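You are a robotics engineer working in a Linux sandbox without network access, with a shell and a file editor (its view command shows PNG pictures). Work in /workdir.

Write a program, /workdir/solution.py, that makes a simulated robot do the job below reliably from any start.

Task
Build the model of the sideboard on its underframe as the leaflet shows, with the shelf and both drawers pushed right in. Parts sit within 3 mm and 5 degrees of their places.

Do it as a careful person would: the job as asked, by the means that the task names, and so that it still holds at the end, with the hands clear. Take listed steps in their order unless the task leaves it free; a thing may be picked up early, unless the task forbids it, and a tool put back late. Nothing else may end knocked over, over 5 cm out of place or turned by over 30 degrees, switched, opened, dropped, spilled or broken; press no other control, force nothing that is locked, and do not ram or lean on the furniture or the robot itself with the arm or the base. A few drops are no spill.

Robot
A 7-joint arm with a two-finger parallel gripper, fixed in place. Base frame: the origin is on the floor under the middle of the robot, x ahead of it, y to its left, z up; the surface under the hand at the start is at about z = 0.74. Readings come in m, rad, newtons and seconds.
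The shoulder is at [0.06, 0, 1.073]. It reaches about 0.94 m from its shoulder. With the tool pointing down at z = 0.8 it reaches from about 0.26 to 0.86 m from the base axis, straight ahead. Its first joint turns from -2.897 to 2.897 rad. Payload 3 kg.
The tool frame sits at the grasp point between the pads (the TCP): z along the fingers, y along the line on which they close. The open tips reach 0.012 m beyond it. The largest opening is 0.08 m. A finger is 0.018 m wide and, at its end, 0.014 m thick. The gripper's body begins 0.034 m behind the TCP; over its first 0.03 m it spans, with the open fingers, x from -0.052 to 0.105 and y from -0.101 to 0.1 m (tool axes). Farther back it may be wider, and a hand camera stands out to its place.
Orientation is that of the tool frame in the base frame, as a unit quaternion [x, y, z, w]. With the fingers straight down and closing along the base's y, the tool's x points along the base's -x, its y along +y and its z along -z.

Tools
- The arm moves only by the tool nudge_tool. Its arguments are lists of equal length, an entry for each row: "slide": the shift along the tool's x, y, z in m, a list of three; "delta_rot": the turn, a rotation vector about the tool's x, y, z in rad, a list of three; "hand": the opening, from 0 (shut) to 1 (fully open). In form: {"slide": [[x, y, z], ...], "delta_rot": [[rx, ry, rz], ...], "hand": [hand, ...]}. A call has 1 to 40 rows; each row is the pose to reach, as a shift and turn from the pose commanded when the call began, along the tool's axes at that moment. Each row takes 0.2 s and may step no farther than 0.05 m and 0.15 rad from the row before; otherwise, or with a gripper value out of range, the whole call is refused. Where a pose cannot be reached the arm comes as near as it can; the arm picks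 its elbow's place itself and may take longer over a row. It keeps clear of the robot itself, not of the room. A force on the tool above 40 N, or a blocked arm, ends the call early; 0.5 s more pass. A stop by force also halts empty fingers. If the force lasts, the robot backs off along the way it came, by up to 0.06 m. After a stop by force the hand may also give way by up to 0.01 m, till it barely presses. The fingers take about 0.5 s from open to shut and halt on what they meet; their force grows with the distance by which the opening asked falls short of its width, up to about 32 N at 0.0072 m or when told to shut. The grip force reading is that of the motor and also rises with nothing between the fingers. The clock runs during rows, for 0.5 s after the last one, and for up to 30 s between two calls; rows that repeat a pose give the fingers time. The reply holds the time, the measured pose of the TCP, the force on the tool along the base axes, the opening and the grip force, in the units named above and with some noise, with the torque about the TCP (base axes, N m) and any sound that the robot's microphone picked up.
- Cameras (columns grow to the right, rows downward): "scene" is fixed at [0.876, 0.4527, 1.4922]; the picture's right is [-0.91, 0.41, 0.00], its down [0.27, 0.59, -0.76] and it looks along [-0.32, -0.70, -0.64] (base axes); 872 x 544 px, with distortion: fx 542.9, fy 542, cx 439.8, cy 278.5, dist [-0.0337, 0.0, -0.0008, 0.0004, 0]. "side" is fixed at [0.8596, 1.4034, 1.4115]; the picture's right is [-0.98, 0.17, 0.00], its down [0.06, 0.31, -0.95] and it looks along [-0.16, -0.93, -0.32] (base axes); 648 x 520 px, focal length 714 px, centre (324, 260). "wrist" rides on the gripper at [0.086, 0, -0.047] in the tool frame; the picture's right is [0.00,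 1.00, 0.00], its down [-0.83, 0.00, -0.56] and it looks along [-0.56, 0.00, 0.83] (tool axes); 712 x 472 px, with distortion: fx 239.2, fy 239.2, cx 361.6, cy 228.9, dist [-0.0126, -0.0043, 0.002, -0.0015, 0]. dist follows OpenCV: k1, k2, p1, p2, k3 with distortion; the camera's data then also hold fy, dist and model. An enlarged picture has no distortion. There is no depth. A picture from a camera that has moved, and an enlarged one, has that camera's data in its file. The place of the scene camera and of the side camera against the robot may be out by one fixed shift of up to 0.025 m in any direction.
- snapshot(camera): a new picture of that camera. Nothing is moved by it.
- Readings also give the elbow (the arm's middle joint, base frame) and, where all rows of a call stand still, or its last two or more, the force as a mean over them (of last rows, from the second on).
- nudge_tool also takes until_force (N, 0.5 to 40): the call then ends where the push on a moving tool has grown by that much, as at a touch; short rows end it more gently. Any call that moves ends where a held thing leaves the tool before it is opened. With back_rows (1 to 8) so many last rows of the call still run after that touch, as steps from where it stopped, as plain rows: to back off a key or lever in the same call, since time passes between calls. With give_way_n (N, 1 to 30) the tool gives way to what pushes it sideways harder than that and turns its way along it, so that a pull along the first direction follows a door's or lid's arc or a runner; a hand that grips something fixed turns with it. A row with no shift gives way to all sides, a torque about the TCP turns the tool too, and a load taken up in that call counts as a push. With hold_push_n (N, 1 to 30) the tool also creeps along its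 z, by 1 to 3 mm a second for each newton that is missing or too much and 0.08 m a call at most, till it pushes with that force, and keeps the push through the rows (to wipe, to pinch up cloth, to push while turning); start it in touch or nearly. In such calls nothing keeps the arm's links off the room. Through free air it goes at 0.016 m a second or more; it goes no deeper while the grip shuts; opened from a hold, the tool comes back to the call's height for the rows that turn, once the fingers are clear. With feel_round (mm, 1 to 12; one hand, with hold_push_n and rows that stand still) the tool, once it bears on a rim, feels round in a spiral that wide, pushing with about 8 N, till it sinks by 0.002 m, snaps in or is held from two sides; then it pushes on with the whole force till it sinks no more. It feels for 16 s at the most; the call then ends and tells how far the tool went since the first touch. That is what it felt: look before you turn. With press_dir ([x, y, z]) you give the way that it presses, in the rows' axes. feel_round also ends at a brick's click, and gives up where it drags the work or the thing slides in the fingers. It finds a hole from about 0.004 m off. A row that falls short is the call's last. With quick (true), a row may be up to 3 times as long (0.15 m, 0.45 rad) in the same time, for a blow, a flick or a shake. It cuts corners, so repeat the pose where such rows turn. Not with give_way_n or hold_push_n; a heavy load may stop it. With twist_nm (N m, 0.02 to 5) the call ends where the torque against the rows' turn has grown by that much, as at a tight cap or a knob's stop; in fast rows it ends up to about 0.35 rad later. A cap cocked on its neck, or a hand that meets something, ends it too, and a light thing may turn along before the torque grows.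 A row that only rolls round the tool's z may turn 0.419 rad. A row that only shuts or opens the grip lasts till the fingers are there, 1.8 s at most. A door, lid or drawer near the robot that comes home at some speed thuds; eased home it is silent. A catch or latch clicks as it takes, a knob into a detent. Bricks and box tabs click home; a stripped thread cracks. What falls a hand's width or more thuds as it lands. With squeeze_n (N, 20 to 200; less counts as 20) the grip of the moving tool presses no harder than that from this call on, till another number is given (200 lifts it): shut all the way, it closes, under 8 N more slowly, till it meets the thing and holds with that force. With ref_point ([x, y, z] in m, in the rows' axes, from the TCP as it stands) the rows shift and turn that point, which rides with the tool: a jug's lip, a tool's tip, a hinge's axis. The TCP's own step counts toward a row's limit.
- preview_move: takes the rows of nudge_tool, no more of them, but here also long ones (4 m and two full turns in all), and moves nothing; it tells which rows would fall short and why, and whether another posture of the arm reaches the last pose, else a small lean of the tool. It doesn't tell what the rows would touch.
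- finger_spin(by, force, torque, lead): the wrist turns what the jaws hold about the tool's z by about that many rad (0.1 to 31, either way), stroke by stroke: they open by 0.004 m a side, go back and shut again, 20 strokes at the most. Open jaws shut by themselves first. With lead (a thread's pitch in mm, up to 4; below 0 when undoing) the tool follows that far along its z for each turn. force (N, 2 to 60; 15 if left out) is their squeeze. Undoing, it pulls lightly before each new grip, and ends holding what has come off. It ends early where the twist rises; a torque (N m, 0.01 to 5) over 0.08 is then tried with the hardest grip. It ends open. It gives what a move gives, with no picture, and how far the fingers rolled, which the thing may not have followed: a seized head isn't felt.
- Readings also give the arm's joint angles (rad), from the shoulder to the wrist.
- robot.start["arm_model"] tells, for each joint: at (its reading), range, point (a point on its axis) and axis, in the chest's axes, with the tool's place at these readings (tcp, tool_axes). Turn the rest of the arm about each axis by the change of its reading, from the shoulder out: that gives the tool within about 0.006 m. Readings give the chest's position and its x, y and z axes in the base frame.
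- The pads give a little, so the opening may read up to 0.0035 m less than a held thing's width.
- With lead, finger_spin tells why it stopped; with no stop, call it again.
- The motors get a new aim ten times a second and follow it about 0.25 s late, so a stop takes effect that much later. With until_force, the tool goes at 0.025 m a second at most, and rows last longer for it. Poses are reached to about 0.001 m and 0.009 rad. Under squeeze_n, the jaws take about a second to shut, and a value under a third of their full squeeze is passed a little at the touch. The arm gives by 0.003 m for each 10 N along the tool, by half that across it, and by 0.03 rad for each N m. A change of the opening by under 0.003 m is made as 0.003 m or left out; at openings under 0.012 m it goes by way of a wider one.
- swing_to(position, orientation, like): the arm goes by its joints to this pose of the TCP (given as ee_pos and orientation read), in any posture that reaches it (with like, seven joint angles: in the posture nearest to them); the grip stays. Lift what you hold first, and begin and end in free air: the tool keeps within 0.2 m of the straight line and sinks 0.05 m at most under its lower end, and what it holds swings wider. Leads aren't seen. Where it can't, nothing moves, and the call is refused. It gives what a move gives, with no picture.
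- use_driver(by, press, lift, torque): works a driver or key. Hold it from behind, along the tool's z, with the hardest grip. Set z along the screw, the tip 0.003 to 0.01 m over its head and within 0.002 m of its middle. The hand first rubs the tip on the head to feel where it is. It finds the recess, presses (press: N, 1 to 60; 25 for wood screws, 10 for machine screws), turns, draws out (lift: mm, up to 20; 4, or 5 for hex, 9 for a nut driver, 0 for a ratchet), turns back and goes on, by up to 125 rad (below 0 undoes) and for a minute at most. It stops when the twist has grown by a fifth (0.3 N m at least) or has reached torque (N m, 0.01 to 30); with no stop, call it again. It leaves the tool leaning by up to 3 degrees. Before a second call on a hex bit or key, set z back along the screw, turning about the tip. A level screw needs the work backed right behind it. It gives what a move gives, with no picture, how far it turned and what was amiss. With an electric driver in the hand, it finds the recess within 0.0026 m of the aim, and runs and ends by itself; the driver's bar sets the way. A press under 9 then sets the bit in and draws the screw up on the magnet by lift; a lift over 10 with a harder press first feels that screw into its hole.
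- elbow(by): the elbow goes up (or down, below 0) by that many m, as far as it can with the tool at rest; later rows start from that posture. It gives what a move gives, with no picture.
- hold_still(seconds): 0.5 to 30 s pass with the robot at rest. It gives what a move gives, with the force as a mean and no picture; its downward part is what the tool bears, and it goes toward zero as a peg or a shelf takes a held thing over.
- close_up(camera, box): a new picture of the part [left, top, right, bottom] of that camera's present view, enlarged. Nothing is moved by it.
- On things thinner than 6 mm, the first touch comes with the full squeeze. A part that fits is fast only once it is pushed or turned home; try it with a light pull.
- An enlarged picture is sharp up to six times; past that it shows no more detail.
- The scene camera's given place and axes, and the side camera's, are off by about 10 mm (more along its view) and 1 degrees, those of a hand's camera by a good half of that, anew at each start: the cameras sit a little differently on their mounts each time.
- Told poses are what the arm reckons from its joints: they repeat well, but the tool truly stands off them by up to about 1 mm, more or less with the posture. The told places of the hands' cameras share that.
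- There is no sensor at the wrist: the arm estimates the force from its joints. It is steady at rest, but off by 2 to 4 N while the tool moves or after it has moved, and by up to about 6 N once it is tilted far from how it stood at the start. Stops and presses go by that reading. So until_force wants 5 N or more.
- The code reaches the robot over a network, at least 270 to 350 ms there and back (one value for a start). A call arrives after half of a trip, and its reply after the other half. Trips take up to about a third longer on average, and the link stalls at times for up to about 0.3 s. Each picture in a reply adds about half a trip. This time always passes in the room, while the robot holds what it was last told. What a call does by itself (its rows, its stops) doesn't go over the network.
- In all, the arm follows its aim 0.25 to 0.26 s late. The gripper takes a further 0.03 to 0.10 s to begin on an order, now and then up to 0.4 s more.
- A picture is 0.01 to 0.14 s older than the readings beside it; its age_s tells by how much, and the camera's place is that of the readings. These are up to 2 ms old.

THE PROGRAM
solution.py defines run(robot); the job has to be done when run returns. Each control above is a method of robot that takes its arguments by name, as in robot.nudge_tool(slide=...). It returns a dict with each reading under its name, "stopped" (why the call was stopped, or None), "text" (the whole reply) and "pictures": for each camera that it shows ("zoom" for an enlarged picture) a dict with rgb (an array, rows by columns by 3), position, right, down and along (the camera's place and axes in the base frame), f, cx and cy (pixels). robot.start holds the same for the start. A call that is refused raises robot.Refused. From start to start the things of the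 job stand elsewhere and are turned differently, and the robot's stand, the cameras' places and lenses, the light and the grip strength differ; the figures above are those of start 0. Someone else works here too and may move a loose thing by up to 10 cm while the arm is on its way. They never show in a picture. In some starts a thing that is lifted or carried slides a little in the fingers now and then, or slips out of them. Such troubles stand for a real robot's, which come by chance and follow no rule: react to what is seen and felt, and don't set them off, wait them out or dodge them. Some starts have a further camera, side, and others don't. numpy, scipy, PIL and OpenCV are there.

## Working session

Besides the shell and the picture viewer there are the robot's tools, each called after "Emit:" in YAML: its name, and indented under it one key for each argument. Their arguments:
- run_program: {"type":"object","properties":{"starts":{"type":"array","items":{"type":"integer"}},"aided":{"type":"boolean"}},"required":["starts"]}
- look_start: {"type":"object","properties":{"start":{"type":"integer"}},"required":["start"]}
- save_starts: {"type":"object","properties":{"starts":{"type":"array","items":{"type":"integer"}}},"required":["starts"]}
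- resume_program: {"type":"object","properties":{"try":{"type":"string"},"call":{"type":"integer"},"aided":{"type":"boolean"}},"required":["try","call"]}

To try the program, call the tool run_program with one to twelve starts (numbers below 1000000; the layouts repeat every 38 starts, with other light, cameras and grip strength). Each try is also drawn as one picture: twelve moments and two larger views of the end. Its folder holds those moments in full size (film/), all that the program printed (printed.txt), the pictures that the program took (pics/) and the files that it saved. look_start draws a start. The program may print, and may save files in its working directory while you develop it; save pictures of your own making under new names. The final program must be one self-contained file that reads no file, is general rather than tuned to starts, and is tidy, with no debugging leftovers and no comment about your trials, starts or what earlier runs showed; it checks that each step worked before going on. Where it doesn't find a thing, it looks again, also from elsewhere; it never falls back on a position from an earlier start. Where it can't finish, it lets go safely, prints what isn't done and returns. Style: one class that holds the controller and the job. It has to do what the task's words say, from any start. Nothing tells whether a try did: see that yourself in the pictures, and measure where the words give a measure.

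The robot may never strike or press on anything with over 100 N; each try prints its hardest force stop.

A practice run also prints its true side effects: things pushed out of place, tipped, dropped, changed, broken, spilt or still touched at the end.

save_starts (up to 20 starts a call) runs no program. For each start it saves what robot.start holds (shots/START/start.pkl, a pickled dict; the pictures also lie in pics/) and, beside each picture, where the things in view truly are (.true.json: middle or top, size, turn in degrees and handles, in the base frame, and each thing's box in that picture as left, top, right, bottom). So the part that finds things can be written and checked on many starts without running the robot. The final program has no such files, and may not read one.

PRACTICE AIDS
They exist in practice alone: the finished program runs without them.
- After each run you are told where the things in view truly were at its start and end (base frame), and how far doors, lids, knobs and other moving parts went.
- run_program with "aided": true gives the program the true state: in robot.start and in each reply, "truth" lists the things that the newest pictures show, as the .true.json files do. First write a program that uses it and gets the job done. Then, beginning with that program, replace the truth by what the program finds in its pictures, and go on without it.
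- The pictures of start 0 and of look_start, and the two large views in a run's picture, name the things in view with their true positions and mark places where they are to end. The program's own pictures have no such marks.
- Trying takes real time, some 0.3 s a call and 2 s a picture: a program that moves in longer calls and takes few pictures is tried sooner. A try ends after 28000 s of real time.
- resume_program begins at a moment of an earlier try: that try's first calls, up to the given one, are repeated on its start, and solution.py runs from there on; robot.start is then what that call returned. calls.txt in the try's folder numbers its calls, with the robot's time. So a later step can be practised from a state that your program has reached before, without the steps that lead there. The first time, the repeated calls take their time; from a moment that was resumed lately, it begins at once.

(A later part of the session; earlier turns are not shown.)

```bash
cd /workdir; ls; wc -l src/*; cat build.py
```

```text
bl.sh
brief.sh
build.py
calan.pkl
cals.pkl
dev.py
dim.py
e1.py
e2.py
e3.py
e4.py
ik.py
layouts.pkl
models.pkl
mont.py
old
pics
q.py
q2.py
q3.py
q4.py
runs
shots
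sim.py
simall.sh
solution.py
src
start0
sub.py
t_cal.py
t_find.py
truth.py
v
x
   61 src/10_geom.py
  131 src/15_arm.py
   61 src/17_joints.py
  136 src/20_shapes.py
  114 src/25_kit.py
  176 src/30_vision.py
  171 src/35_find.py
  267 src/50_robot.py
   94 src/60_handle.py
  204 src/65_handle.py
  268 src/70_job.py
   80 src/90_dev.py
 1763 total
import sys,glob,os
src=''.join(open(f).read() for f in sorted(glob.glob('/workdir/src/[0-8]*.py')))
if sys.argv[1]=='final':
    src=''.join(l for l in src.splitlines(True) if '#DEV' not in l).rstrip()+'\n'
else:
    src+='\n'+open('/workdir/src/90_dev.py').read()+'\n'+open(sys.argv[1]).read()
compile(src,'solution.py','exec'); open('/workdir/solution.py','w').write(src)
```

```bash
cd /workdir; cat src/10_geom.py src/15_arm.py src/17_joints.py
```

```text
import itertools
from contextlib import suppress
from types import SimpleNamespace

import cv2
import numpy as np
from scipy import fft
from scipy.ndimage import gaussian_filter
from scipy.optimize import least_squares
from scipy.spatial.transform import Rotation

MM = 0.001
EYE = np.eye(4)


# ---------------------------------------------------------------- poses (4 x 4 matrices)

def pose(position=(0, 0, 0), turn=(0, 0, 0)):
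    """A pose from a position and a rotation vector or matrix."""
    turn = np.asarray(turn, float)
    result = np.eye(4)
    result[:3, :3] = turn if turn.ndim == 2 else Rotation.from_rotvec(turn).as_matrix()
    result[:3, 3] = position
    return result


def flat(x, y, z=0.0, yaw=0.0):
    return pose((x, y, z), (0, 0, yaw))


def at_mm(x, y, z, degrees=0):
    return flat(x * MM, y * MM, z * MM, np.radians(degrees))


def inv(a):
    return pose(-a[:3, :3].T @ a[:3, 3], a[:3, :3].T)


def apply(a, points):
    return np.asarray(points, float) @ a[:3, :3].T + a[:3, 3]


def shifted(a, by):
    return pose(a[:3, 3] + by, a[:3, :3])


def rotvec(a):
    return Rotation.from_matrix(a[:3, :3]).as_rotvec()


def yaw_of(a):
    return np.arctan2(a[1, 0], a[0, 0])


def wrap(angle):
    return (angle + np.pi) % (2 * np.pi) - np.pi


def norm(v, axis=-1):
    return np.linalg.norm(v, axis=axis)

# ---------------------------------------------------------------- the arm and its hand

SHOULDER = np.array([0.06, 0.0, 1.073])
DOWN = np.diag([-1.0, 1.0, -1.0])
UP = np.array([0.0, 0.0, 1.0])
CAMERA_MOUNT = pose((0.0858, 0.0, -0.0479), Rotation.from_euler("zy", (np.pi / 2, -0.5974)).as_matrix())
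TABLE_HEIGHT = 0.74
WIDEST = 0.08
ROW_SHIFT, ROW_TURN, ROWS = 0.045, 0.14, 40
STRIDE = 0.01
MAST = np.array([-0.15, 0.17])
TWIST_LIMITS = (-2.07, 3.64)
UPPER_ARM, FOREARM = 0.3266, 0.3928
ARM_LENGTH = UPPER_ARM + FOREARM
NEAREST = 0.275


def to_polar(tool):
    """Bearing and distance from the shoulder, height, twist of the hand and its lean."""
    x, y = tool[:2, 3] - SHOULDER[:2]
    bearing = np.arctan2(y, x)
    turn = flat(0, 0, 0, -bearing)[:3, :3] @ tool[:3, :3]
    axis = np.cross(-UP, turn[:, 2])
    lean = axis / max(norm(axis), 1e-9) * np.arctan2(norm(axis), -turn[2, 2])
    middle = np.mean(TWIST_LIMITS)
    twist = middle + wrap(yaw_of(pose(turn=-lean)[:3, :3] @ turn @ DOWN) - middle)
    return np.array([bearing, np.hypot(x, y), tool[2, 3], twist, lean[0], lean[1]])


def from_polar(*values):
    """The tool pose, or a row of them; with no twist and lean it points down, its camera toward the robot."""
    bearing, radius, height, twist, lean_x, lean_y = np.broadcast_arrays(*values, *[0.0] * (6 - len(values)))
    heading, lean, roll = (Rotation.from_rotvec(turn) for turn in (
        np.multiply.outer(bearing, UP), np.stack([lean_x, lean_y, 0 * lean_x], -1), np.multiply.outer(twist, UP)))
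    result = np.zeros(bearing.shape + (4, 4)) + EYE
    result[..., :3, :3] = (heading * lean * roll).as_matrix() @ DOWN
    result[..., :3, 3] = np.stack([SHOULDER[0] + radius * np.cos(bearing), radius * np.sin(bearing), height], -1)
    return result


def stretch(tool):
    """How far the wrist is from the shoulder at this tool pose, or at a row of them."""
    to_hand = tool[..., :3, 3] - 0.207 * tool[..., :3, 2] - SHOULDER
    along = (to_hand * tool[..., :3, 2]).sum(-1)
    return np.hypot(along, np.sqrt(norm(to_hand) ** 2 - along ** 2) - 0.088)


def cramp(polar):
    """Zero where the wrist has room to bend back for these polar values, above one where it may not."""
    _, radius, height, _, _, lean = polar.T
    wrist = radius + 1j * (height - SHOULDER[2]) - (0.088 - 0.207j) * np.exp(-1j * lean)
    fold = np.arccos(np.clip((FOREARM ** 2 + abs(wrist) ** 2 - UPPER_ARM ** 2) / (2 * FOREARM * abs(wrist)), -1, 1))
    return np.maximum(0, fold - np.angle(wrist) - lean - 1.75) / 0.15


def within_reach(tool):
    """The pose, drawn toward the robot if the arm is too short for it, or away if it is too near."""
    outward = (tool[:3, 3] - SHOULDER) * (1, 1, 0)
    return shifted(tool, outward / norm(outward) * (max(0, NEAREST - norm(outward)) - 1.1 * max(0, stretch(tool) - ARM_LENGTH + 0.006)))


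def strain(tool):
    """Zero where the arm gets to this pose with ease, above one where it may not."""
    twist = to_polar(tool)[3]
    return (max(0, stretch(tool) - ARM_LENGTH + 0.02) / 0.012
            + max(0, TWIST_LIMITS[0] + 0.3 - twist, twist - TWIST_LIMITS[1] + 0.3) / 0.4)


def rows_between(start, end, shift=ROW_SHIFT, turn=ROW_TURN):
    """Poses on the straight way from start to end."""
    way, spin = end[:3, 3] - start[:3, 3], rotvec(inv(start) @ end)
    count = int(np.ceil(max(norm(way) / shift, norm(spin) / turn, 1e-6)))
    return [shifted(start @ pose(turn=spin * part), way * part) for part in np.arange(1, count + 1) / count]


def way_around(start, end):
    """Polar values, a short step apart, on the way round the robot from one set of them to another."""
    change = np.abs(end - start)
    way = np.hypot(change[0] * max(start[1], end[1]), change[1])
    spin = np.hypot(abs((end - start)[[0, 3]].sum()), norm(change[4:])) + change[0] * max(norm(start[4:]), norm(end[4:]))
    return np.linspace(start, end, 1 + int(np.ceil(max(way / STRIDE, spin / 0.045))))[1:]


def polars_round(tool):
    """The polar values of a tool pose, and of places on a ring round it."""
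    own = to_polar(tool)
    return [own] + [np.r_[to_polar(shifted(tool, 0.13 * flat(0, 0, 0, yaw_of(tool) + angle)[:3, 0]))[:2], own[2:]]
                    for angle in np.arange(8) * np.pi / 4]


def carried(points, tools):
    """Where these points of the tool are at each of a row of its poses."""
    return points @ tools[:, :3, :3].transpose(0, 2, 1) + tools[:, None, :3, 3]


def lowest_way(stops, points, heights, cruise):
    """Polar values on the way by these stops, as low as a map of heights lets these points of the tool go.

    With a height to cruise at, the tool climbs to it gently and doesn't dip between the ends.
    """
    polar = np.vstack([stops[0]] + [way_around(a, b) for a, b in zip(stops, stops[1:])])
    ends, steps = np.array([stops[0][2], stops[-1][2]]), np.abs(np.subtract.outer(*[np.arange(len(polar))] * 2))
    spots = carried(points, from_polar(*(polar * (1, 1, 0, 1, 1, 1)).T))
    least = (heights[cells_of(spots)] - spots[..., 2]).max(1)
    least[[0, -1]] = np.maximum(least[[0, -1]], ends)
    if cruise:
        least = np.maximum(least, np.minimum(max(cruise, ends.min()), (ends + 0.4 * STRIDE * steps[:, [0, -1]]).min(1)))
    polar[:, 2] = (least - STRIDE * np.maximum(steps - 2, 0)).max(1)
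    return polar


def hand_boxes(opening):
    """Boxes round the fingers, the body, the camera and the wrist, in the tool frame."""
    half = opening / MM / 2
    fingers = [box(width, (side * half, side * (half + thickness)), span) for side in (-1, 1)
               for width, thickness, span in ((18, 14, (-8, 12)), (21, 20, (-20, -8)), (21, 27, (-34, -20)))]
    return np.array(fingers + [box(46, 202, (-55, -34)), box(63, 202, (-100, -55)), box((-52, -28), 60, (-85, -45)),
                               box((30, 107), 30, (-100, -44)), box(96, 96, (-260, -100))])


def tool_at(x, y, z, yaw=0, lean=0):
    """A tool pose in a thing's frame (mm, degrees).

    With no yaw it closes along y, its camera toward -x; a lean above zero lifts the camera.
    """
    return at_mm(x, y, z, yaw) @ pose(turn=DOWN) @ pose(turn=(0, np.radians(lean), 0))


def make_grip(tool, width, spare):
    return SimpleNamespace(pose=tool, width=width * MM, opening=min((width + spare) * MM, WIDEST))

def make_arm(start):
    model = {name: np.array(values) for name, values in start["arm_model"].items()}
    chest = np.array(start["chest position"])
    return SimpleNamespace(at=model["at"], ends=model["range"].T, points=model["point"] + chest,
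                           axes=model["axis"] / norm(model["axis"])[:, None], tcp=model["tcp"] + chest,
                           turn=Rotation.from_matrix(model["tool_axes"].T))


def arm_at(arm, postures):
    """For rows of joint angles: the tool's place and turn, and the points and axes of the joints."""
    turn, shift = Rotation.identity(len(postures)), np.zeros((len(postures), 3))
    points, axes = [], []
    for point, axis, angles in zip(arm.points, arm.axes, (postures - arm.at).T):
        points.append(turn.apply(point) + shift)
        axes.append(turn.apply(axis))
        turn = turn * Rotation.from_rotvec(np.outer(angles, axis))
        shift = points[-1] - turn.apply(point)
    return turn.apply(arm.tcp) + shift, turn * arm.turn, np.stack(points, 1), np.stack(axes, 1)


def follow(arm, postures, tool):
    """Bring each posture to the tool pose by the least turns of its joints; also gives how each can swivel there."""
    for _ in range(3):
        place, turn, points, axes = arm_at(arm, postures)
        miss = np.c_[tool[:3, 3] - place, 0.2 * (Rotation.from_matrix(tool[:3, :3]) * turn.inv()).as_rotvec()]
        slopes = np.concatenate([np.cross(axes, place[:, None] - points), 0.2 * axes], 2)
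        inverse = slopes @ np.linalg.inv(slopes.transpose(0, 2, 1) @ slopes + 1e-5 * np.eye(6))
        postures = postures + np.clip(np.einsum("njk,nk->nj", inverse, miss), -0.4, 0.4)
    idle = np.eye(7) - inverse @ slopes.transpose(0, 2, 1)
    swivel = idle[np.arange(len(idle)), norm(idle).argmax(1)]
    return postures, swivel / norm(swivel)[:, None]


def discomfort(arm, postures, tool, blocked):
    """High for postures that miss the pose, are wound up, near a joint's end, near the robot or like a blocked one."""
    place, _, points, axes = arm_at(arm, postures)
    elbow, hand = points[:, 3], np.stack([points[:, 5], points[:, 6], (points[:, 6] + place) / 2], 1)
    shoulder = SHOULDER + np.array([[-0.1], [0], [0.1]]) * axes[:, 1, None]
    shortfalls = np.c_[(0.25 - np.minimum(postures - arm.ends[0], arm.ends[1] - postures)) / 0.18,
                       (0.24 - norm(hand[:, :, None] - shoulder[:, None]).min((1, 2))) / 0.08,
                       (0.19 - norm(elbow[:, :2] - MAST)) / 0.07, (1.15 - elbow[:, 2]) / 0.12]
    return ((np.maximum(shortfalls, 0) ** 4).sum(1) + norm(tool[:3, 3] - place) / 0.01 + 0.08 * norm(postures[:, [2, 4]]) ** 2
            + sum(4 * np.exp(-(norm(postures - posture) / 0.4) ** 2) for posture in blocked))


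def next_swivel(arm, posture, rows, ahead, blocked):
    """After how many rows the arm should first swivel, and to which posture, to get through them and those ahead."""
    postures, costs, firsts = np.array([posture]), np.zeros(1), [None]
    stops = [(count, rows[count]) for count in (0, 0, *range(0, len(rows) - 1, 2), len(rows) - 1)]
    for count, row in stops + [(None, row) for row in ahead + (rows + ahead)[-1:] * 6]:
        postures, swivel = follow(arm, postures, row)
        if count is not None:
            turned = follow(arm, np.vstack([postures + 0.6 * swivel, postures - 0.6 * swivel]), row)[0]
            firsts += [first or (count, posture) for first, posture in zip(firsts * 2, turned)]
            postures, costs = np.vstack([postures, turned]), np.r_[costs, costs + 0.7, costs + 0.7]
        costs = costs + discomfort(arm, postures, row, blocked)
        order = np.argsort(costs)
        kept = order[np.sort(np.unique(np.rint(postures[order][:, [0, 2]] / 0.2), axis=0, return_index=True)[1])[:30]]
        postures, costs, firsts = postures[kept], costs[kept], [firsts[k] for k in kept]
    return firsts[0] or (len(rows) - 1, None)
```

```bash
cd /workdir; cat src/20_shapes.py src/25_kit.py src/30_vision.py
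```

```text
# ---------------------------------------------------------------- shapes

MAP_CELL, MAP_SIZE = 4 * MM, 560


def box(x, y, z):
    """A box from its spans in mm; a single number is a span about zero."""
    spans = [(-s / 2, s / 2) if np.isscalar(s) else sorted(s) for s in (x, y, z)]
    return np.array(spans, float).T * MM


def about(middle, size):
    return middle - size / 2, middle + size / 2


def make_shape(solids, cuts=(), rings=()):
    """Points on the edges of a solid made of boxes and on rings (pose, radius in mm), and boxes that fill it."""
    ticks = [np.unique(np.round([b[:, k] for b in list(solids) + list(cuts)], 6)) for k in range(3)]
    middles = np.stack(np.meshgrid(*[(t[1:] + t[:-1]) / 2 for t in ticks], indexing="ij"), -1)
    full = np.zeros(middles.shape[:3], bool)
    for boxes, value in ((solids, True), (cuts, False)):
        for low, high in boxes:
            full[((middles > low) & (middles < high)).all(-1)] = value
    padded = np.pad(full, 1)
    points, along, outward, weight = [], [], [], []
    for axis in range(3):
        a, b = (axis + 1) % 3, (axis + 2) % 3
        cells = padded.transpose(a, b, axis).astype(int)
        for i, j in np.ndindex(len(ticks[a]), len(ticks[b])):
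            around = cells[i:i + 2, j:j + 2].reshape(4, -1)
            sides = np.array([[1, 1, -1, -1], [1, -1, 1, -1]]) @ around * (around.sum(0) % 2)
            begin = 0
            for side, run in itertools.groupby(map(tuple, sides.T)):
                end = begin + len(list(run))
                if any(side):
                    low, high = ticks[axis][begin - 1], ticks[axis][end - 1]
                    length = (high - low) / MM
                    count = int(np.ceil(length / (2.0 if length < 30 else 4.0)))
                    inset = min(1.3, length / 2) * MM
                    for value in np.linspace(low + inset, high - inset, count):
                        points.append(np.roll([value, ticks[a][i], ticks[b][j]], axis))
                        along.append(np.eye(3)[axis])
                        outward.append(np.roll([0, *side], axis))
                        weight.append(1.0 if around[:, begin].sum() == 1 else 0.4)
                begin = end
    for ring, radius in rings:
        for angle in np.linspace(0, 2 * np.pi, 10, endpoint=False):
            spoke = ring @ flat(0, 0, 0, angle)
            points.append(apply(spoke, (radius * MM, 0, 0)))
            along.append(spoke[:3, 1])
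            outward.append(spoke[:3, 2])
            weight.append(1.0)
    boxes = []
    while full.any():
        low = np.argwhere(full)[0]
        high = low + 1
        for axis in range(3):
            while high[axis] < full.shape[axis] and full[tuple(map(slice, low, high + np.eye(3, dtype=int)[axis]))].all():
                high[axis] += 1
        full[tuple(map(slice, low, high))] = False
        boxes.append([[ticks[k][corner[k]] for k in range(3)] for corner in (low, high)])
    return SimpleNamespace(points=np.array(points), along=np.array(along, float), weight=np.array(weight),
                           outward=np.array(outward, float), solids=[(EYE, np.array(boxes))],
                           hull=np.array([[t[0] for t in ticks], [t[-1] for t in ticks]]))


def placed(shape, where):
    """The solids of a shape at a pose."""
    return [(where @ at, boxes) for at, boxes in shape.solids]


def corners(shape):
    return np.array(list(itertools.product(*shape.hull.T)))


def apart(shape, a, b):
    """How far a shape's corners move, at most, from one pose to another."""
    return norm(apply(a, corners(shape)) - apply(b, corners(shape))).max()


def join(members):
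    """One shape from pairs of shape and pose."""
    def turned(name):
        return np.vstack([getattr(shape, name) @ at[:3, :3].T for shape, at in members])
    points = np.vstack([apply(at, shape.points) for shape, at in members])
    return SimpleNamespace(points=points, hull=np.array([points.min(0), points.max(0)]),
                           along=turned("along"), outward=turned("outward"),
                           weight=np.concatenate([shape.weight for shape, _ in members]),
                           solids=[solid for shape, at in members for solid in placed(shape, at)])


def filling(solids, spacing):
    """Points that fill these solids, out to their corners."""
    return np.vstack([apply(at, np.stack(np.meshgrid(*map(np.linspace, low, high, 2 + ((high - low) / spacing).astype(int))), -1).reshape(-1, 3))
                      for at, boxes in solids for low, high in boxes])


def cells_of(points):
    """The cells of a map of the table under these points."""
    return tuple(np.moveaxis(np.clip(points[..., :2] / MAP_CELL + MAP_SIZE / 2, 0, MAP_SIZE - 1).astype(int), -1, 0))


def height_map(solids, margin):
    """A map of how high these solids reach, each grown sideways by the margin."""
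    heights = np.zeros((MAP_SIZE, MAP_SIZE), np.float32)
    for solid in solids:
        points = filling([solid], 0.012)
        np.maximum.at(heights, cells_of(points), points[:, 2])
    return cv2.dilate(heights, cv2.getStructuringElement(cv2.MORPH_ELLIPSE, (2 * round(margin / MAP_CELL) + 1,) * 2))


def depth_map(points):
    """A map of how far inside the outline round these points each place is."""
    inside = cv2.fillConvexPoly(np.zeros((MAP_SIZE, MAP_SIZE), np.uint8), cv2.convexHull(np.int32(cells_of(points)[::-1]).T.copy()), 1)
    return (cv2.distanceTransform(inside, cv2.DIST_L2, 5) - cv2.distanceTransform(1 - inside, cv2.DIST_L2, 5)) * MAP_CELL


def clearance(solids, obstacles, far=0.05):
    """A lower bound of the distance between two sets of solids; below zero they overlap."""
    def unpack(group):
        return (np.vstack([apply(at, boxes.mean(1)) for at, boxes in group]),
                np.vstack([np.repeat(at[None, :3, :3], len(boxes), 0) for at, boxes in group]).transpose(0, 2, 1),
                np.vstack([(boxes[:, 1] - boxes[:, 0]) / 2 for _, boxes in group]))
    (middle_a, axes_a, half_a), (middle_b, axes_b, half_b) = unpack(solids), unpack(obstacles)
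    outside = np.abs(np.einsum("abk,bjk->abj", middle_a[:, None] - middle_b, axes_b)) - half_b
    a, b = np.nonzero(norm(np.maximum(outside, 0)) - norm(half_a)[:, None] < far)
    crossed = np.cross(axes_a[a, :, None], axes_b[b, None]).reshape(-1, 9, 3)
    crossed = np.where(norm(crossed)[..., None] > 1e-3, crossed, UP)
    ways = np.hstack([axes_a[a], axes_b[b], crossed / norm(crossed)[..., None]])
    gaps = np.abs(np.einsum("nwk,nk->nw", ways, middle_a[a] - middle_b[b]))
    for axes, half in ((axes_a[a], half_a[a]), (axes_b[b], half_b[b])):
        gaps -= np.einsum("nwj,nj->nw", np.abs(ways @ axes.transpose(0, 2, 1)), half)
    return min(gaps.max(1).min(initial=far), far) if len(a) else far


# ---------------------------------------------------------------- the kit (mm)
# The model's x runs along it, its y to the back. Plates have their thickness along their own x.

STATIONS = (-163, -78, 0, 78, 163)
BAYS = [(a + b) / 2 for a, b in zip(STATIONS, STATIONS[1:])]
RACK_SLOTS = [-87.5 + 35 * k for k in range(6)]
MORTISES = [box(about(x, 7.7), 16.7, (0, 11)) for x in STATIONS]
UPRIGHT = [box(7, 89.5, (10.5, 96.5))] + [box(7, about(y, 16), (0, 107)) for y in (-22.5, 22.5)]
STRIPES = [box((-2.5, -2.3), about(y, 8.55), (16, 78)) for y in (-25.65, -8.55, 8.55, 25.65)]
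LEAFLET_SLOPE = pose(turn=(np.pi / 3, 0, 0))
KNOB = at_mm(0, -51.3, 19.35) @ pose(turn=(np.pi / 2, 0, 0))
HALF_TURN = flat(0, 0, 0, np.pi)


def rack_shape(slot):
    return make_shape([box(200, 100, (0, 30))], [box(about(x, slot), 100, (8, 30)) for x in RACK_SLOTS])


SHAPES = {
    "underframe": make_shape([box(300, about(y, 14), (24, 36)) for y in (-22.5, 22.5)]
                             + [box(about(x, 18), 84, (0, 24)) for x in (-135, 135)],
                             rings=[(at_mm(x, y, 44), 1.8) for x in (-120, 120) for y in (-22.5, 22.5)]),
    "bottom board": make_shape([box(342, 44.6, (0, 11))], MORTISES + [box(319, (13.3, 19.0), (5, 11))],
                               [(at_mm(x, 0, 11), 3.35) for x in (-120, 120)]),
    "top board": make_shape([box(348, 44.6, (0, 11))], MORTISES),
    "upright": make_shape(UPRIGHT),
    "grooved upright": make_shape(UPRIGHT, [box((-3.5, -1.1), 89.5, (50.5, 56.5))]),
    "wide panel": make_shape([box(5, 76.6, (0, 94))]),
    "narrow panel": make_shape([box(5, 69.5, (0, 94))]),
    "door": make_shape([box(5, 77, (0, 94))], STRIPES),
    "shelf": make_shape([box(5, 74.4, (0, 80.5))]),
    "drawer": make_shape([box(69.8, 80, (0, 38.7))], [box(61.8, (-35, 36), (3, 38.7))], [(KNOB, 5.3)]),
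    "upright rack": rack_shape(8.4),
    "panel rack": rack_shape(6.4),
    "leaflet": join([(make_shape([box(420, (6, 306), (-2, 0)), box((8, 191), (30, 80), (0, 0.3))]), LEAFLET_SLOPE)]),
}
# Heights of the edges by which a thing is found from above.
LEVELS = {"underframe": (36,), "bottom board": (11,), "top board": (11,), "drawer": (38.7,), "upright rack": (30, 104.5, 115),
          "panel rack": (30, 102), "leaflet": (5, 26, 69, 265)}
PANELS = ("wide panel", "narrow panel", "door")
RACK_CONTENTS = {
    "upright rack": ["grooved upright"] * 2 + ["upright"] * 3 + ["shelf"],
    "panel rack": ["door", "door", "wide panel", "narrow panel", "narrow panel", "wide panel"],
}
PLATES = {kind for contents in RACK_CONTENTS.values() for kind in contents}
PARTS = PLATES | {"bottom board", "top board", "drawer"}


def in_slot(index):
    """Where a plate stands in a rack."""
    return at_mm(RACK_SLOTS[index], 0, 8)


def board_grips(depth, off_middle=0):
    """Across the board, the finger tips so many mm below its top."""
    return [make_grip(tool_at(x, 0, 23 - depth, yaw), 44.6, 7.4) for yaw in (0, 180) for x in {off_middle, -off_middle}]


def face_grips(kind):
    """On a plate's two faces, from above."""
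    thickness, height = (7, 79) if "upright" in kind else (5, 78)
    return [make_grip(tool_at(0, 0, height, yaw), thickness, 9) for yaw in (90, -90)]


def drawer_grips(*leans):
    """Across a drawer at its front, the hand leaning back from the model."""
    return [make_grip(tool_at(0, -37, 36, 90, -lean), 69.8, 11) for lean in leans]


def spare_grips(kind):
    """Grips by which to move a part that stands or lies badly."""
    if "board" in kind:
        return [grip for depth in (9, 4.5) for off_middle in (0, 35, 70) for grip in board_grips(depth, off_middle)]
    if kind == "drawer":
        places = ([(0, y, 90, 69.8) for y in (0, -25, 25)] + [(x, y, 90, 4) for x in (-32.9, 32.9) for y in (-10, 10)] + [(0, 38, 0, 4)])
        return [make_grip(tool_at(x, y, 33, yaw + turn, lean), width, 11)
                for x, y, yaw, width in places for turn in (0, 180) for lean in (0, 20, -20, 35)]
    thickness, width, height = np.ptp(SHAPES[kind].hull, axis=0) / MM
    width, standing, lying, inward = (61, 109.5, 106.3, 0.2) if "upright" in kind else (width, height - 6, height - 18, 0)
    grips = []
    for side, yaw in ((1, 0), (-1, 180)):
        grips += [tool_at(side * inward * lean, 0, standing, yaw, lean) for lean in (15, 20, 25, 30, 35)]
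        grips += [tool_at(-side * (15.2 - thickness / 2), 0, lying, yaw, -45)]
        grips += [tool_at(-side * (12.3 - thickness / 2), 0, lying, yaw, -90) @ turn for turn in (EYE, HALF_TURN)]
    return [make_grip(tool, width, 10) for tool in grips]


def like_poses(kind):
    """The turns of a part that change nothing: a plate may stand on either end."""
    return [EYE, pose((0, 0, SHAPES[kind].hull[1, 2]), (np.pi, 0, 0))][:1 + (kind in PLATES)]


def lying(kind, roll=0, pitch=0, height=0):
    """Poses of a part with its middle over the origin and its lowest corner so high; a plate's top end is toward -y."""
    faces = [pose(turn=[[0, -side, 0], [0, 0, -1], [side, 0, 0]]) for side in (1, -1)] if kind in PLATES else [EYE]
    turns = [pose(turn=np.radians((roll, pitch, 0))) @ face for face in faces]
    spots = [apply(turn, corners(SHAPES[kind])) for turn in turns]
    return [shifted(turn, (*-points.mean(0)[:2], height * MM - points[:, 2].min())) for turn, points in zip(turns, spots)]


def leaning(kind):
    """Poses of a part that has come to rest on or against something."""
    if kind in PLATES:
        tilts = [(0, 0)] + [(angle, 0) for angle in (10, 25, 40, 57, 75)] + [(0, angle) for angle in (10, 25, 40, 57, 75)]
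        return [lying(kind, *tilt, height)[0] for tilt in tilts for height in (0, 14, 30, 47) if height != 14 or not any(tilt)]
    tilts = [(0, 0), (0, 4), (0, 8), (0, 13), (0, 20)] + [(angle, 0) for angle in (15, -15, 35, -35, 55, -55)]
    return [lying(kind, *tilt, height)[0] for tilt in tilts for height in (0, 11, 24, 38) if not any(tilt) or height in (0, 38)]


SHELF_LEVEL = pose(turn=[[0, 1, 0], [0, 0, -1], [-1, 0, 0]])
SHELF_PIVOT = at_mm(0, 0, 4)
SHELF_GRIPS = [make_grip(tool_at(0, 0, 69.5, 180, 45) @ inv(SHELF_PIVOT), 74.4, 10)]
BAY_DEPTH = 80.9 * MM


# ---------------------------------------------------------------- pictures

EDGE_CONTRAST = 0.07
PIXEL_NOISE = 1.0


def project(view, points):
    """Pixels of base-frame points; points behind the camera land far outside."""
    local = (points - view.pose[:3, 3]) @ view.pose[:3, :3]
    depth = np.maximum(local[..., 2], 1e-3)
    x, y = local[..., 0] / depth, local[..., 1] / depth
    r2 = x * x + y * y
    k1, k2, p1, p2 = view.dist[:4]
    gain = np.where(r2 < 3.6, 1 + k1 * r2 + k2 * r2 * r2, 50.0)
    u = x * gain + 2 * p1 * x * y + p2 * (r2 + 2 * x * x)
    v = y * gain + p1 * (r2 + 2 * y * y) + 2 * p2 * x * y
    return np.stack([view.fx * u + view.cx, view.fy * v + view.cy], -1)


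def in_picture(view, pixels, margin=3):
    rows, cols = view.image.shape[:2]
    return ((pixels[..., 0] > margin) & (pixels[..., 0] < cols - 1 - margin)
            & (pixels[..., 1] > margin) & (pixels[..., 1] < rows - 1 - margin))


def sample(image, pixels):
    grid = pixels.reshape(len(pixels), -1, 2).astype(np.float32)
    values = cv2.remap(image, grid, None, cv2.INTER_LINEAR, borderMode=cv2.BORDER_REPLICATE)
    return values.reshape(pixels.shape[:-1] + image.shape[2:])


def hidden(eye, points, solids, margin=0.0):
    """Which points do the solids, pairs of pose and boxes, hide from the eye?"""
    result = np.zeros(len(points), bool)
    for where, boxes in solids:
        origin = (eye - where[:3, 3]) @ where[:3, :3]
        rays = (points - eye) @ where[:3, :3]
        rays[np.abs(rays) < 1e-9] = 1e-9
        grown = boxes + np.array([[-margin], [margin]])
        hull = np.array([[grown[:, 0].min(0), grown[:, 1].max(0)]])
        chosen = np.flatnonzero(~result)
        for group in (hull, grown):
            t = (group[None] - origin) / rays[chosen, None, None]
            enter, leave = t.min(2).max(2), t.max(2).min(2)
            chosen = chosen[((enter < leave) & (enter < 1) & (leave > 0)).any(1)]
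        result[chosen] = True
    return result


def visible_edges(view, shape, where, others):
    """The edge points of a shape that this view shows."""
    points = apply(where, shape.points)
    index = np.flatnonzero(in_picture(view, project(view, points)))
    eye = view.pose[:3, 3]
    lifted = apply(where, shape.points[index] + 0.1 * MM * shape.outward[index])
    index = index[~hidden(eye, lifted, placed(shape, where))]
    index = index[~hidden(eye, points[index], view.hand)]
    return index[~hidden(eye, points[index], others, -0.2 * MM)]


def edge_profiles(view, shape, where, index, reach, taps):
    """Edge strength across each edge point, and how its pixel offset follows the pose.

    The pose changes by a shift and a turn along the shape's own axes.
    """
    points, along = shape.points[index], shape.along[index]
    probes = np.stack([points, points + MM * along] + [points + MM * e for e in np.eye(3)])
    pixels = project(view, apply(where, probes))
    tangent = pixels[1] - pixels[0]
    normal = tangent[:, ::-1] * (1, -1) / (norm(tangent)[:, None] + 1e-9)
    slope = np.einsum("knj,nj->nk", pixels[2:] - pixels[0], normal) / MM
    jacobian = np.hstack([slope, np.cross(points, slope)])
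    step = np.maximum(reach(jacobian) / taps, 0.6)
    across = np.arange(-taps - 2, taps + 3)[None, None, :, None] * (step[:, None] * normal)[:, None, None]
    lengthwise = np.linspace(-0.8, 0.8, 5)[None, :, None, None] * tangent[:, None, None]
    colour = sample(view.image, pixels[0][:, None, None] + lengthwise + across).mean(1)
    level = cv2.blur(colour.mean(2), (7, 1))[:, 1:-1]
    strength = norm(colour[:, 2:] - colour[:, :-2]) / (level + 25)
    strength *= (norm(tangent) > 0.35 * norm(slope) * MM)[:, None]
    return strength, jacobian, step


def edge_peaks(strength):
    """Clearness (0 to 1) and exact place of each peak of the profiles."""
    left, mid, right = strength[:, :-2], strength[:, 1:-1], strength[:, 2:]
    peak = (mid > left) & (mid >= right)
    clear = peak * mid ** 2 / (mid ** 2 + EDGE_CONTRAST ** 2)
    place = np.where(peak, 0.5 * (right - left) / np.maximum(2 * mid - left - right, 1e-9), 0)
    return clear, place + np.arange(mid.shape[1]) - mid.shape[1] // 2


def search_pose(views, shape, where, others, ranges, cells=6):
    """The pose on a grid of the given half ranges whose edges the pictures support best."""
    ranges = np.asarray(ranges, float)
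    axes = [np.linspace(-r, r, 2 * cells + 1) if r else [0.0] for r in ranges]
    grid = np.array(list(itertools.product(*axes)))
    score = np.zeros(len(grid))
    taps = 4 * cells
    for view in views:
        index = visible_edges(view, shape, where, others)
        index = index[::1 + len(index) // 400]
        if not len(index):
            continue
        strength, jacobian, step = edge_profiles(view, shape, where, index, lambda j: np.abs(j) @ ranges, taps)
        clear = edge_peaks(strength)[0].astype(np.float32)
        clear = cv2.GaussianBlur(cv2.dilate(clear, np.ones((1, 3))), (5, 1), 1.0)
        place = np.rint((jacobian / step[:, None]) @ grid.T).astype(int) + taps
        score += shape.weight[index] @ np.take_along_axis(clear, np.clip(place, 0, 2 * taps), 1)
    score *= 1 - 0.01 * ((grid / np.maximum(ranges, 1e-9)) ** 2).sum(1)
    best = grid[np.argmax(score)]
    return where @ pose(best[:3], best[3:])


def edge_length(view, shape, where, index):
    """How many pixels these edge points cover; edges that fall together count once."""
    ends = shape.points[index, None] + 2 * MM * np.array([[-1], [1]]) * shape.along[index, None]
    canvas = np.zeros(view.image.shape[:2], np.uint8)
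    cv2.polylines(canvas, list(np.rint(project(view, apply(where, ends))).astype(np.int32)), False, 1, 2)
    return canvas.sum() / 3


def fit_pose(views, shape, where, others, spread, expected=None):
    """Refine a pose till the shape's edges lie on those in the pictures.

    spread is how far each freedom is likely to be from the expected pose. The result tells the pose,
    the share of edges that were met (support) and their length less half of the rest's (worth).
    """
    spread = np.maximum(spread, 1e-7)
    expected = where if expected is None else expected
    seen = [(view, visible_edges(view, shape, where, others)) for view in views]
    seen = [(view, index) for view, index in seen if len(index)]
    result = SimpleNamespace(pose=where, support=0.0, worth=0.0, count=0, doubt=spread)
    if not seen:
        return result
    weight = np.concatenate([shape.weight[index] for _, index in seen])
    for width in (3.0, 2.0, 1.3, 1.0):
        parts = [edge_profiles(view, shape, where, index, lambda j: np.full(len(j), 7.0), 7) for view, index in seen]
        strength, jacobian, _ = (np.concatenate(p) for p in zip(*parts))
        clear, place = edge_peaks(strength)
        off = inv(expected) @ where
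        off = np.r_[off[:3, 3], rotvec(off)]
        change = np.zeros(6)
        rows = np.arange(len(clear))
        for _ in range(4):
            miss = place - (jacobian @ change)[:, None]
            trust = clear * np.exp(-0.5 * (miss / width) ** 2)
            pick = trust.argmax(1)
            trust = trust[rows, pick] * weight / PIXEL_NOISE ** 2
            normal = (jacobian.T * trust) @ jacobian + np.diag(spread ** -2.0)
            change = np.linalg.solve(normal, jacobian.T @ (trust * place[rows, pick]) - off / spread ** 2)
        where = where @ pose(change[:3], change[3:])
    met = clear[rows, pick] * (np.abs(miss[rows, pick]) < 1.2)
    result.pose, result.count = where, len(met)
    result.support = float(met @ weight / weight.sum())
    result.worth = sum(edge_length(view, shape, where, index[part > 0.5]) - 0.5 * edge_length(view, shape, where, index[part <= 0.5])
                       for (view, index), part in zip(seen, np.split(met, np.cumsum([len(index) for _, index in seen]))))
    result.doubt = np.sqrt(np.diag(np.linalg.inv(normal)))
    result.detail = (seen, place[rows, pick], jacobian, trust)  #DEV
    return result


def settle(views, shape, where, others):
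    """Fit all six freedoms of a shape, from a rough guess of its pose."""
    middle = pose(shape.points.mean(0))
    shape, where = join([(shape, inv(middle))]), where @ middle
    ranges = np.r_[1, 1, 1, 1 / np.array([norm(np.delete(shape.points, k, 1)).max() for k in range(3)])]
    for way in (9 * MM, 5 * MM, 3 * MM):
        for freedoms in ((0, 0, 1, 1, 1, 0), (1, 1, 0, 0, 0, 1)):
            where = search_pose(views, shape, where, others, way * ranges * freedoms, 5)
    for _ in range(2):
        fit = fit_pose(views, shape, where, others, 2 * MM * ranges)
        where = fit.pose
    fit.pose = where @ inv(middle)
    return fit
```

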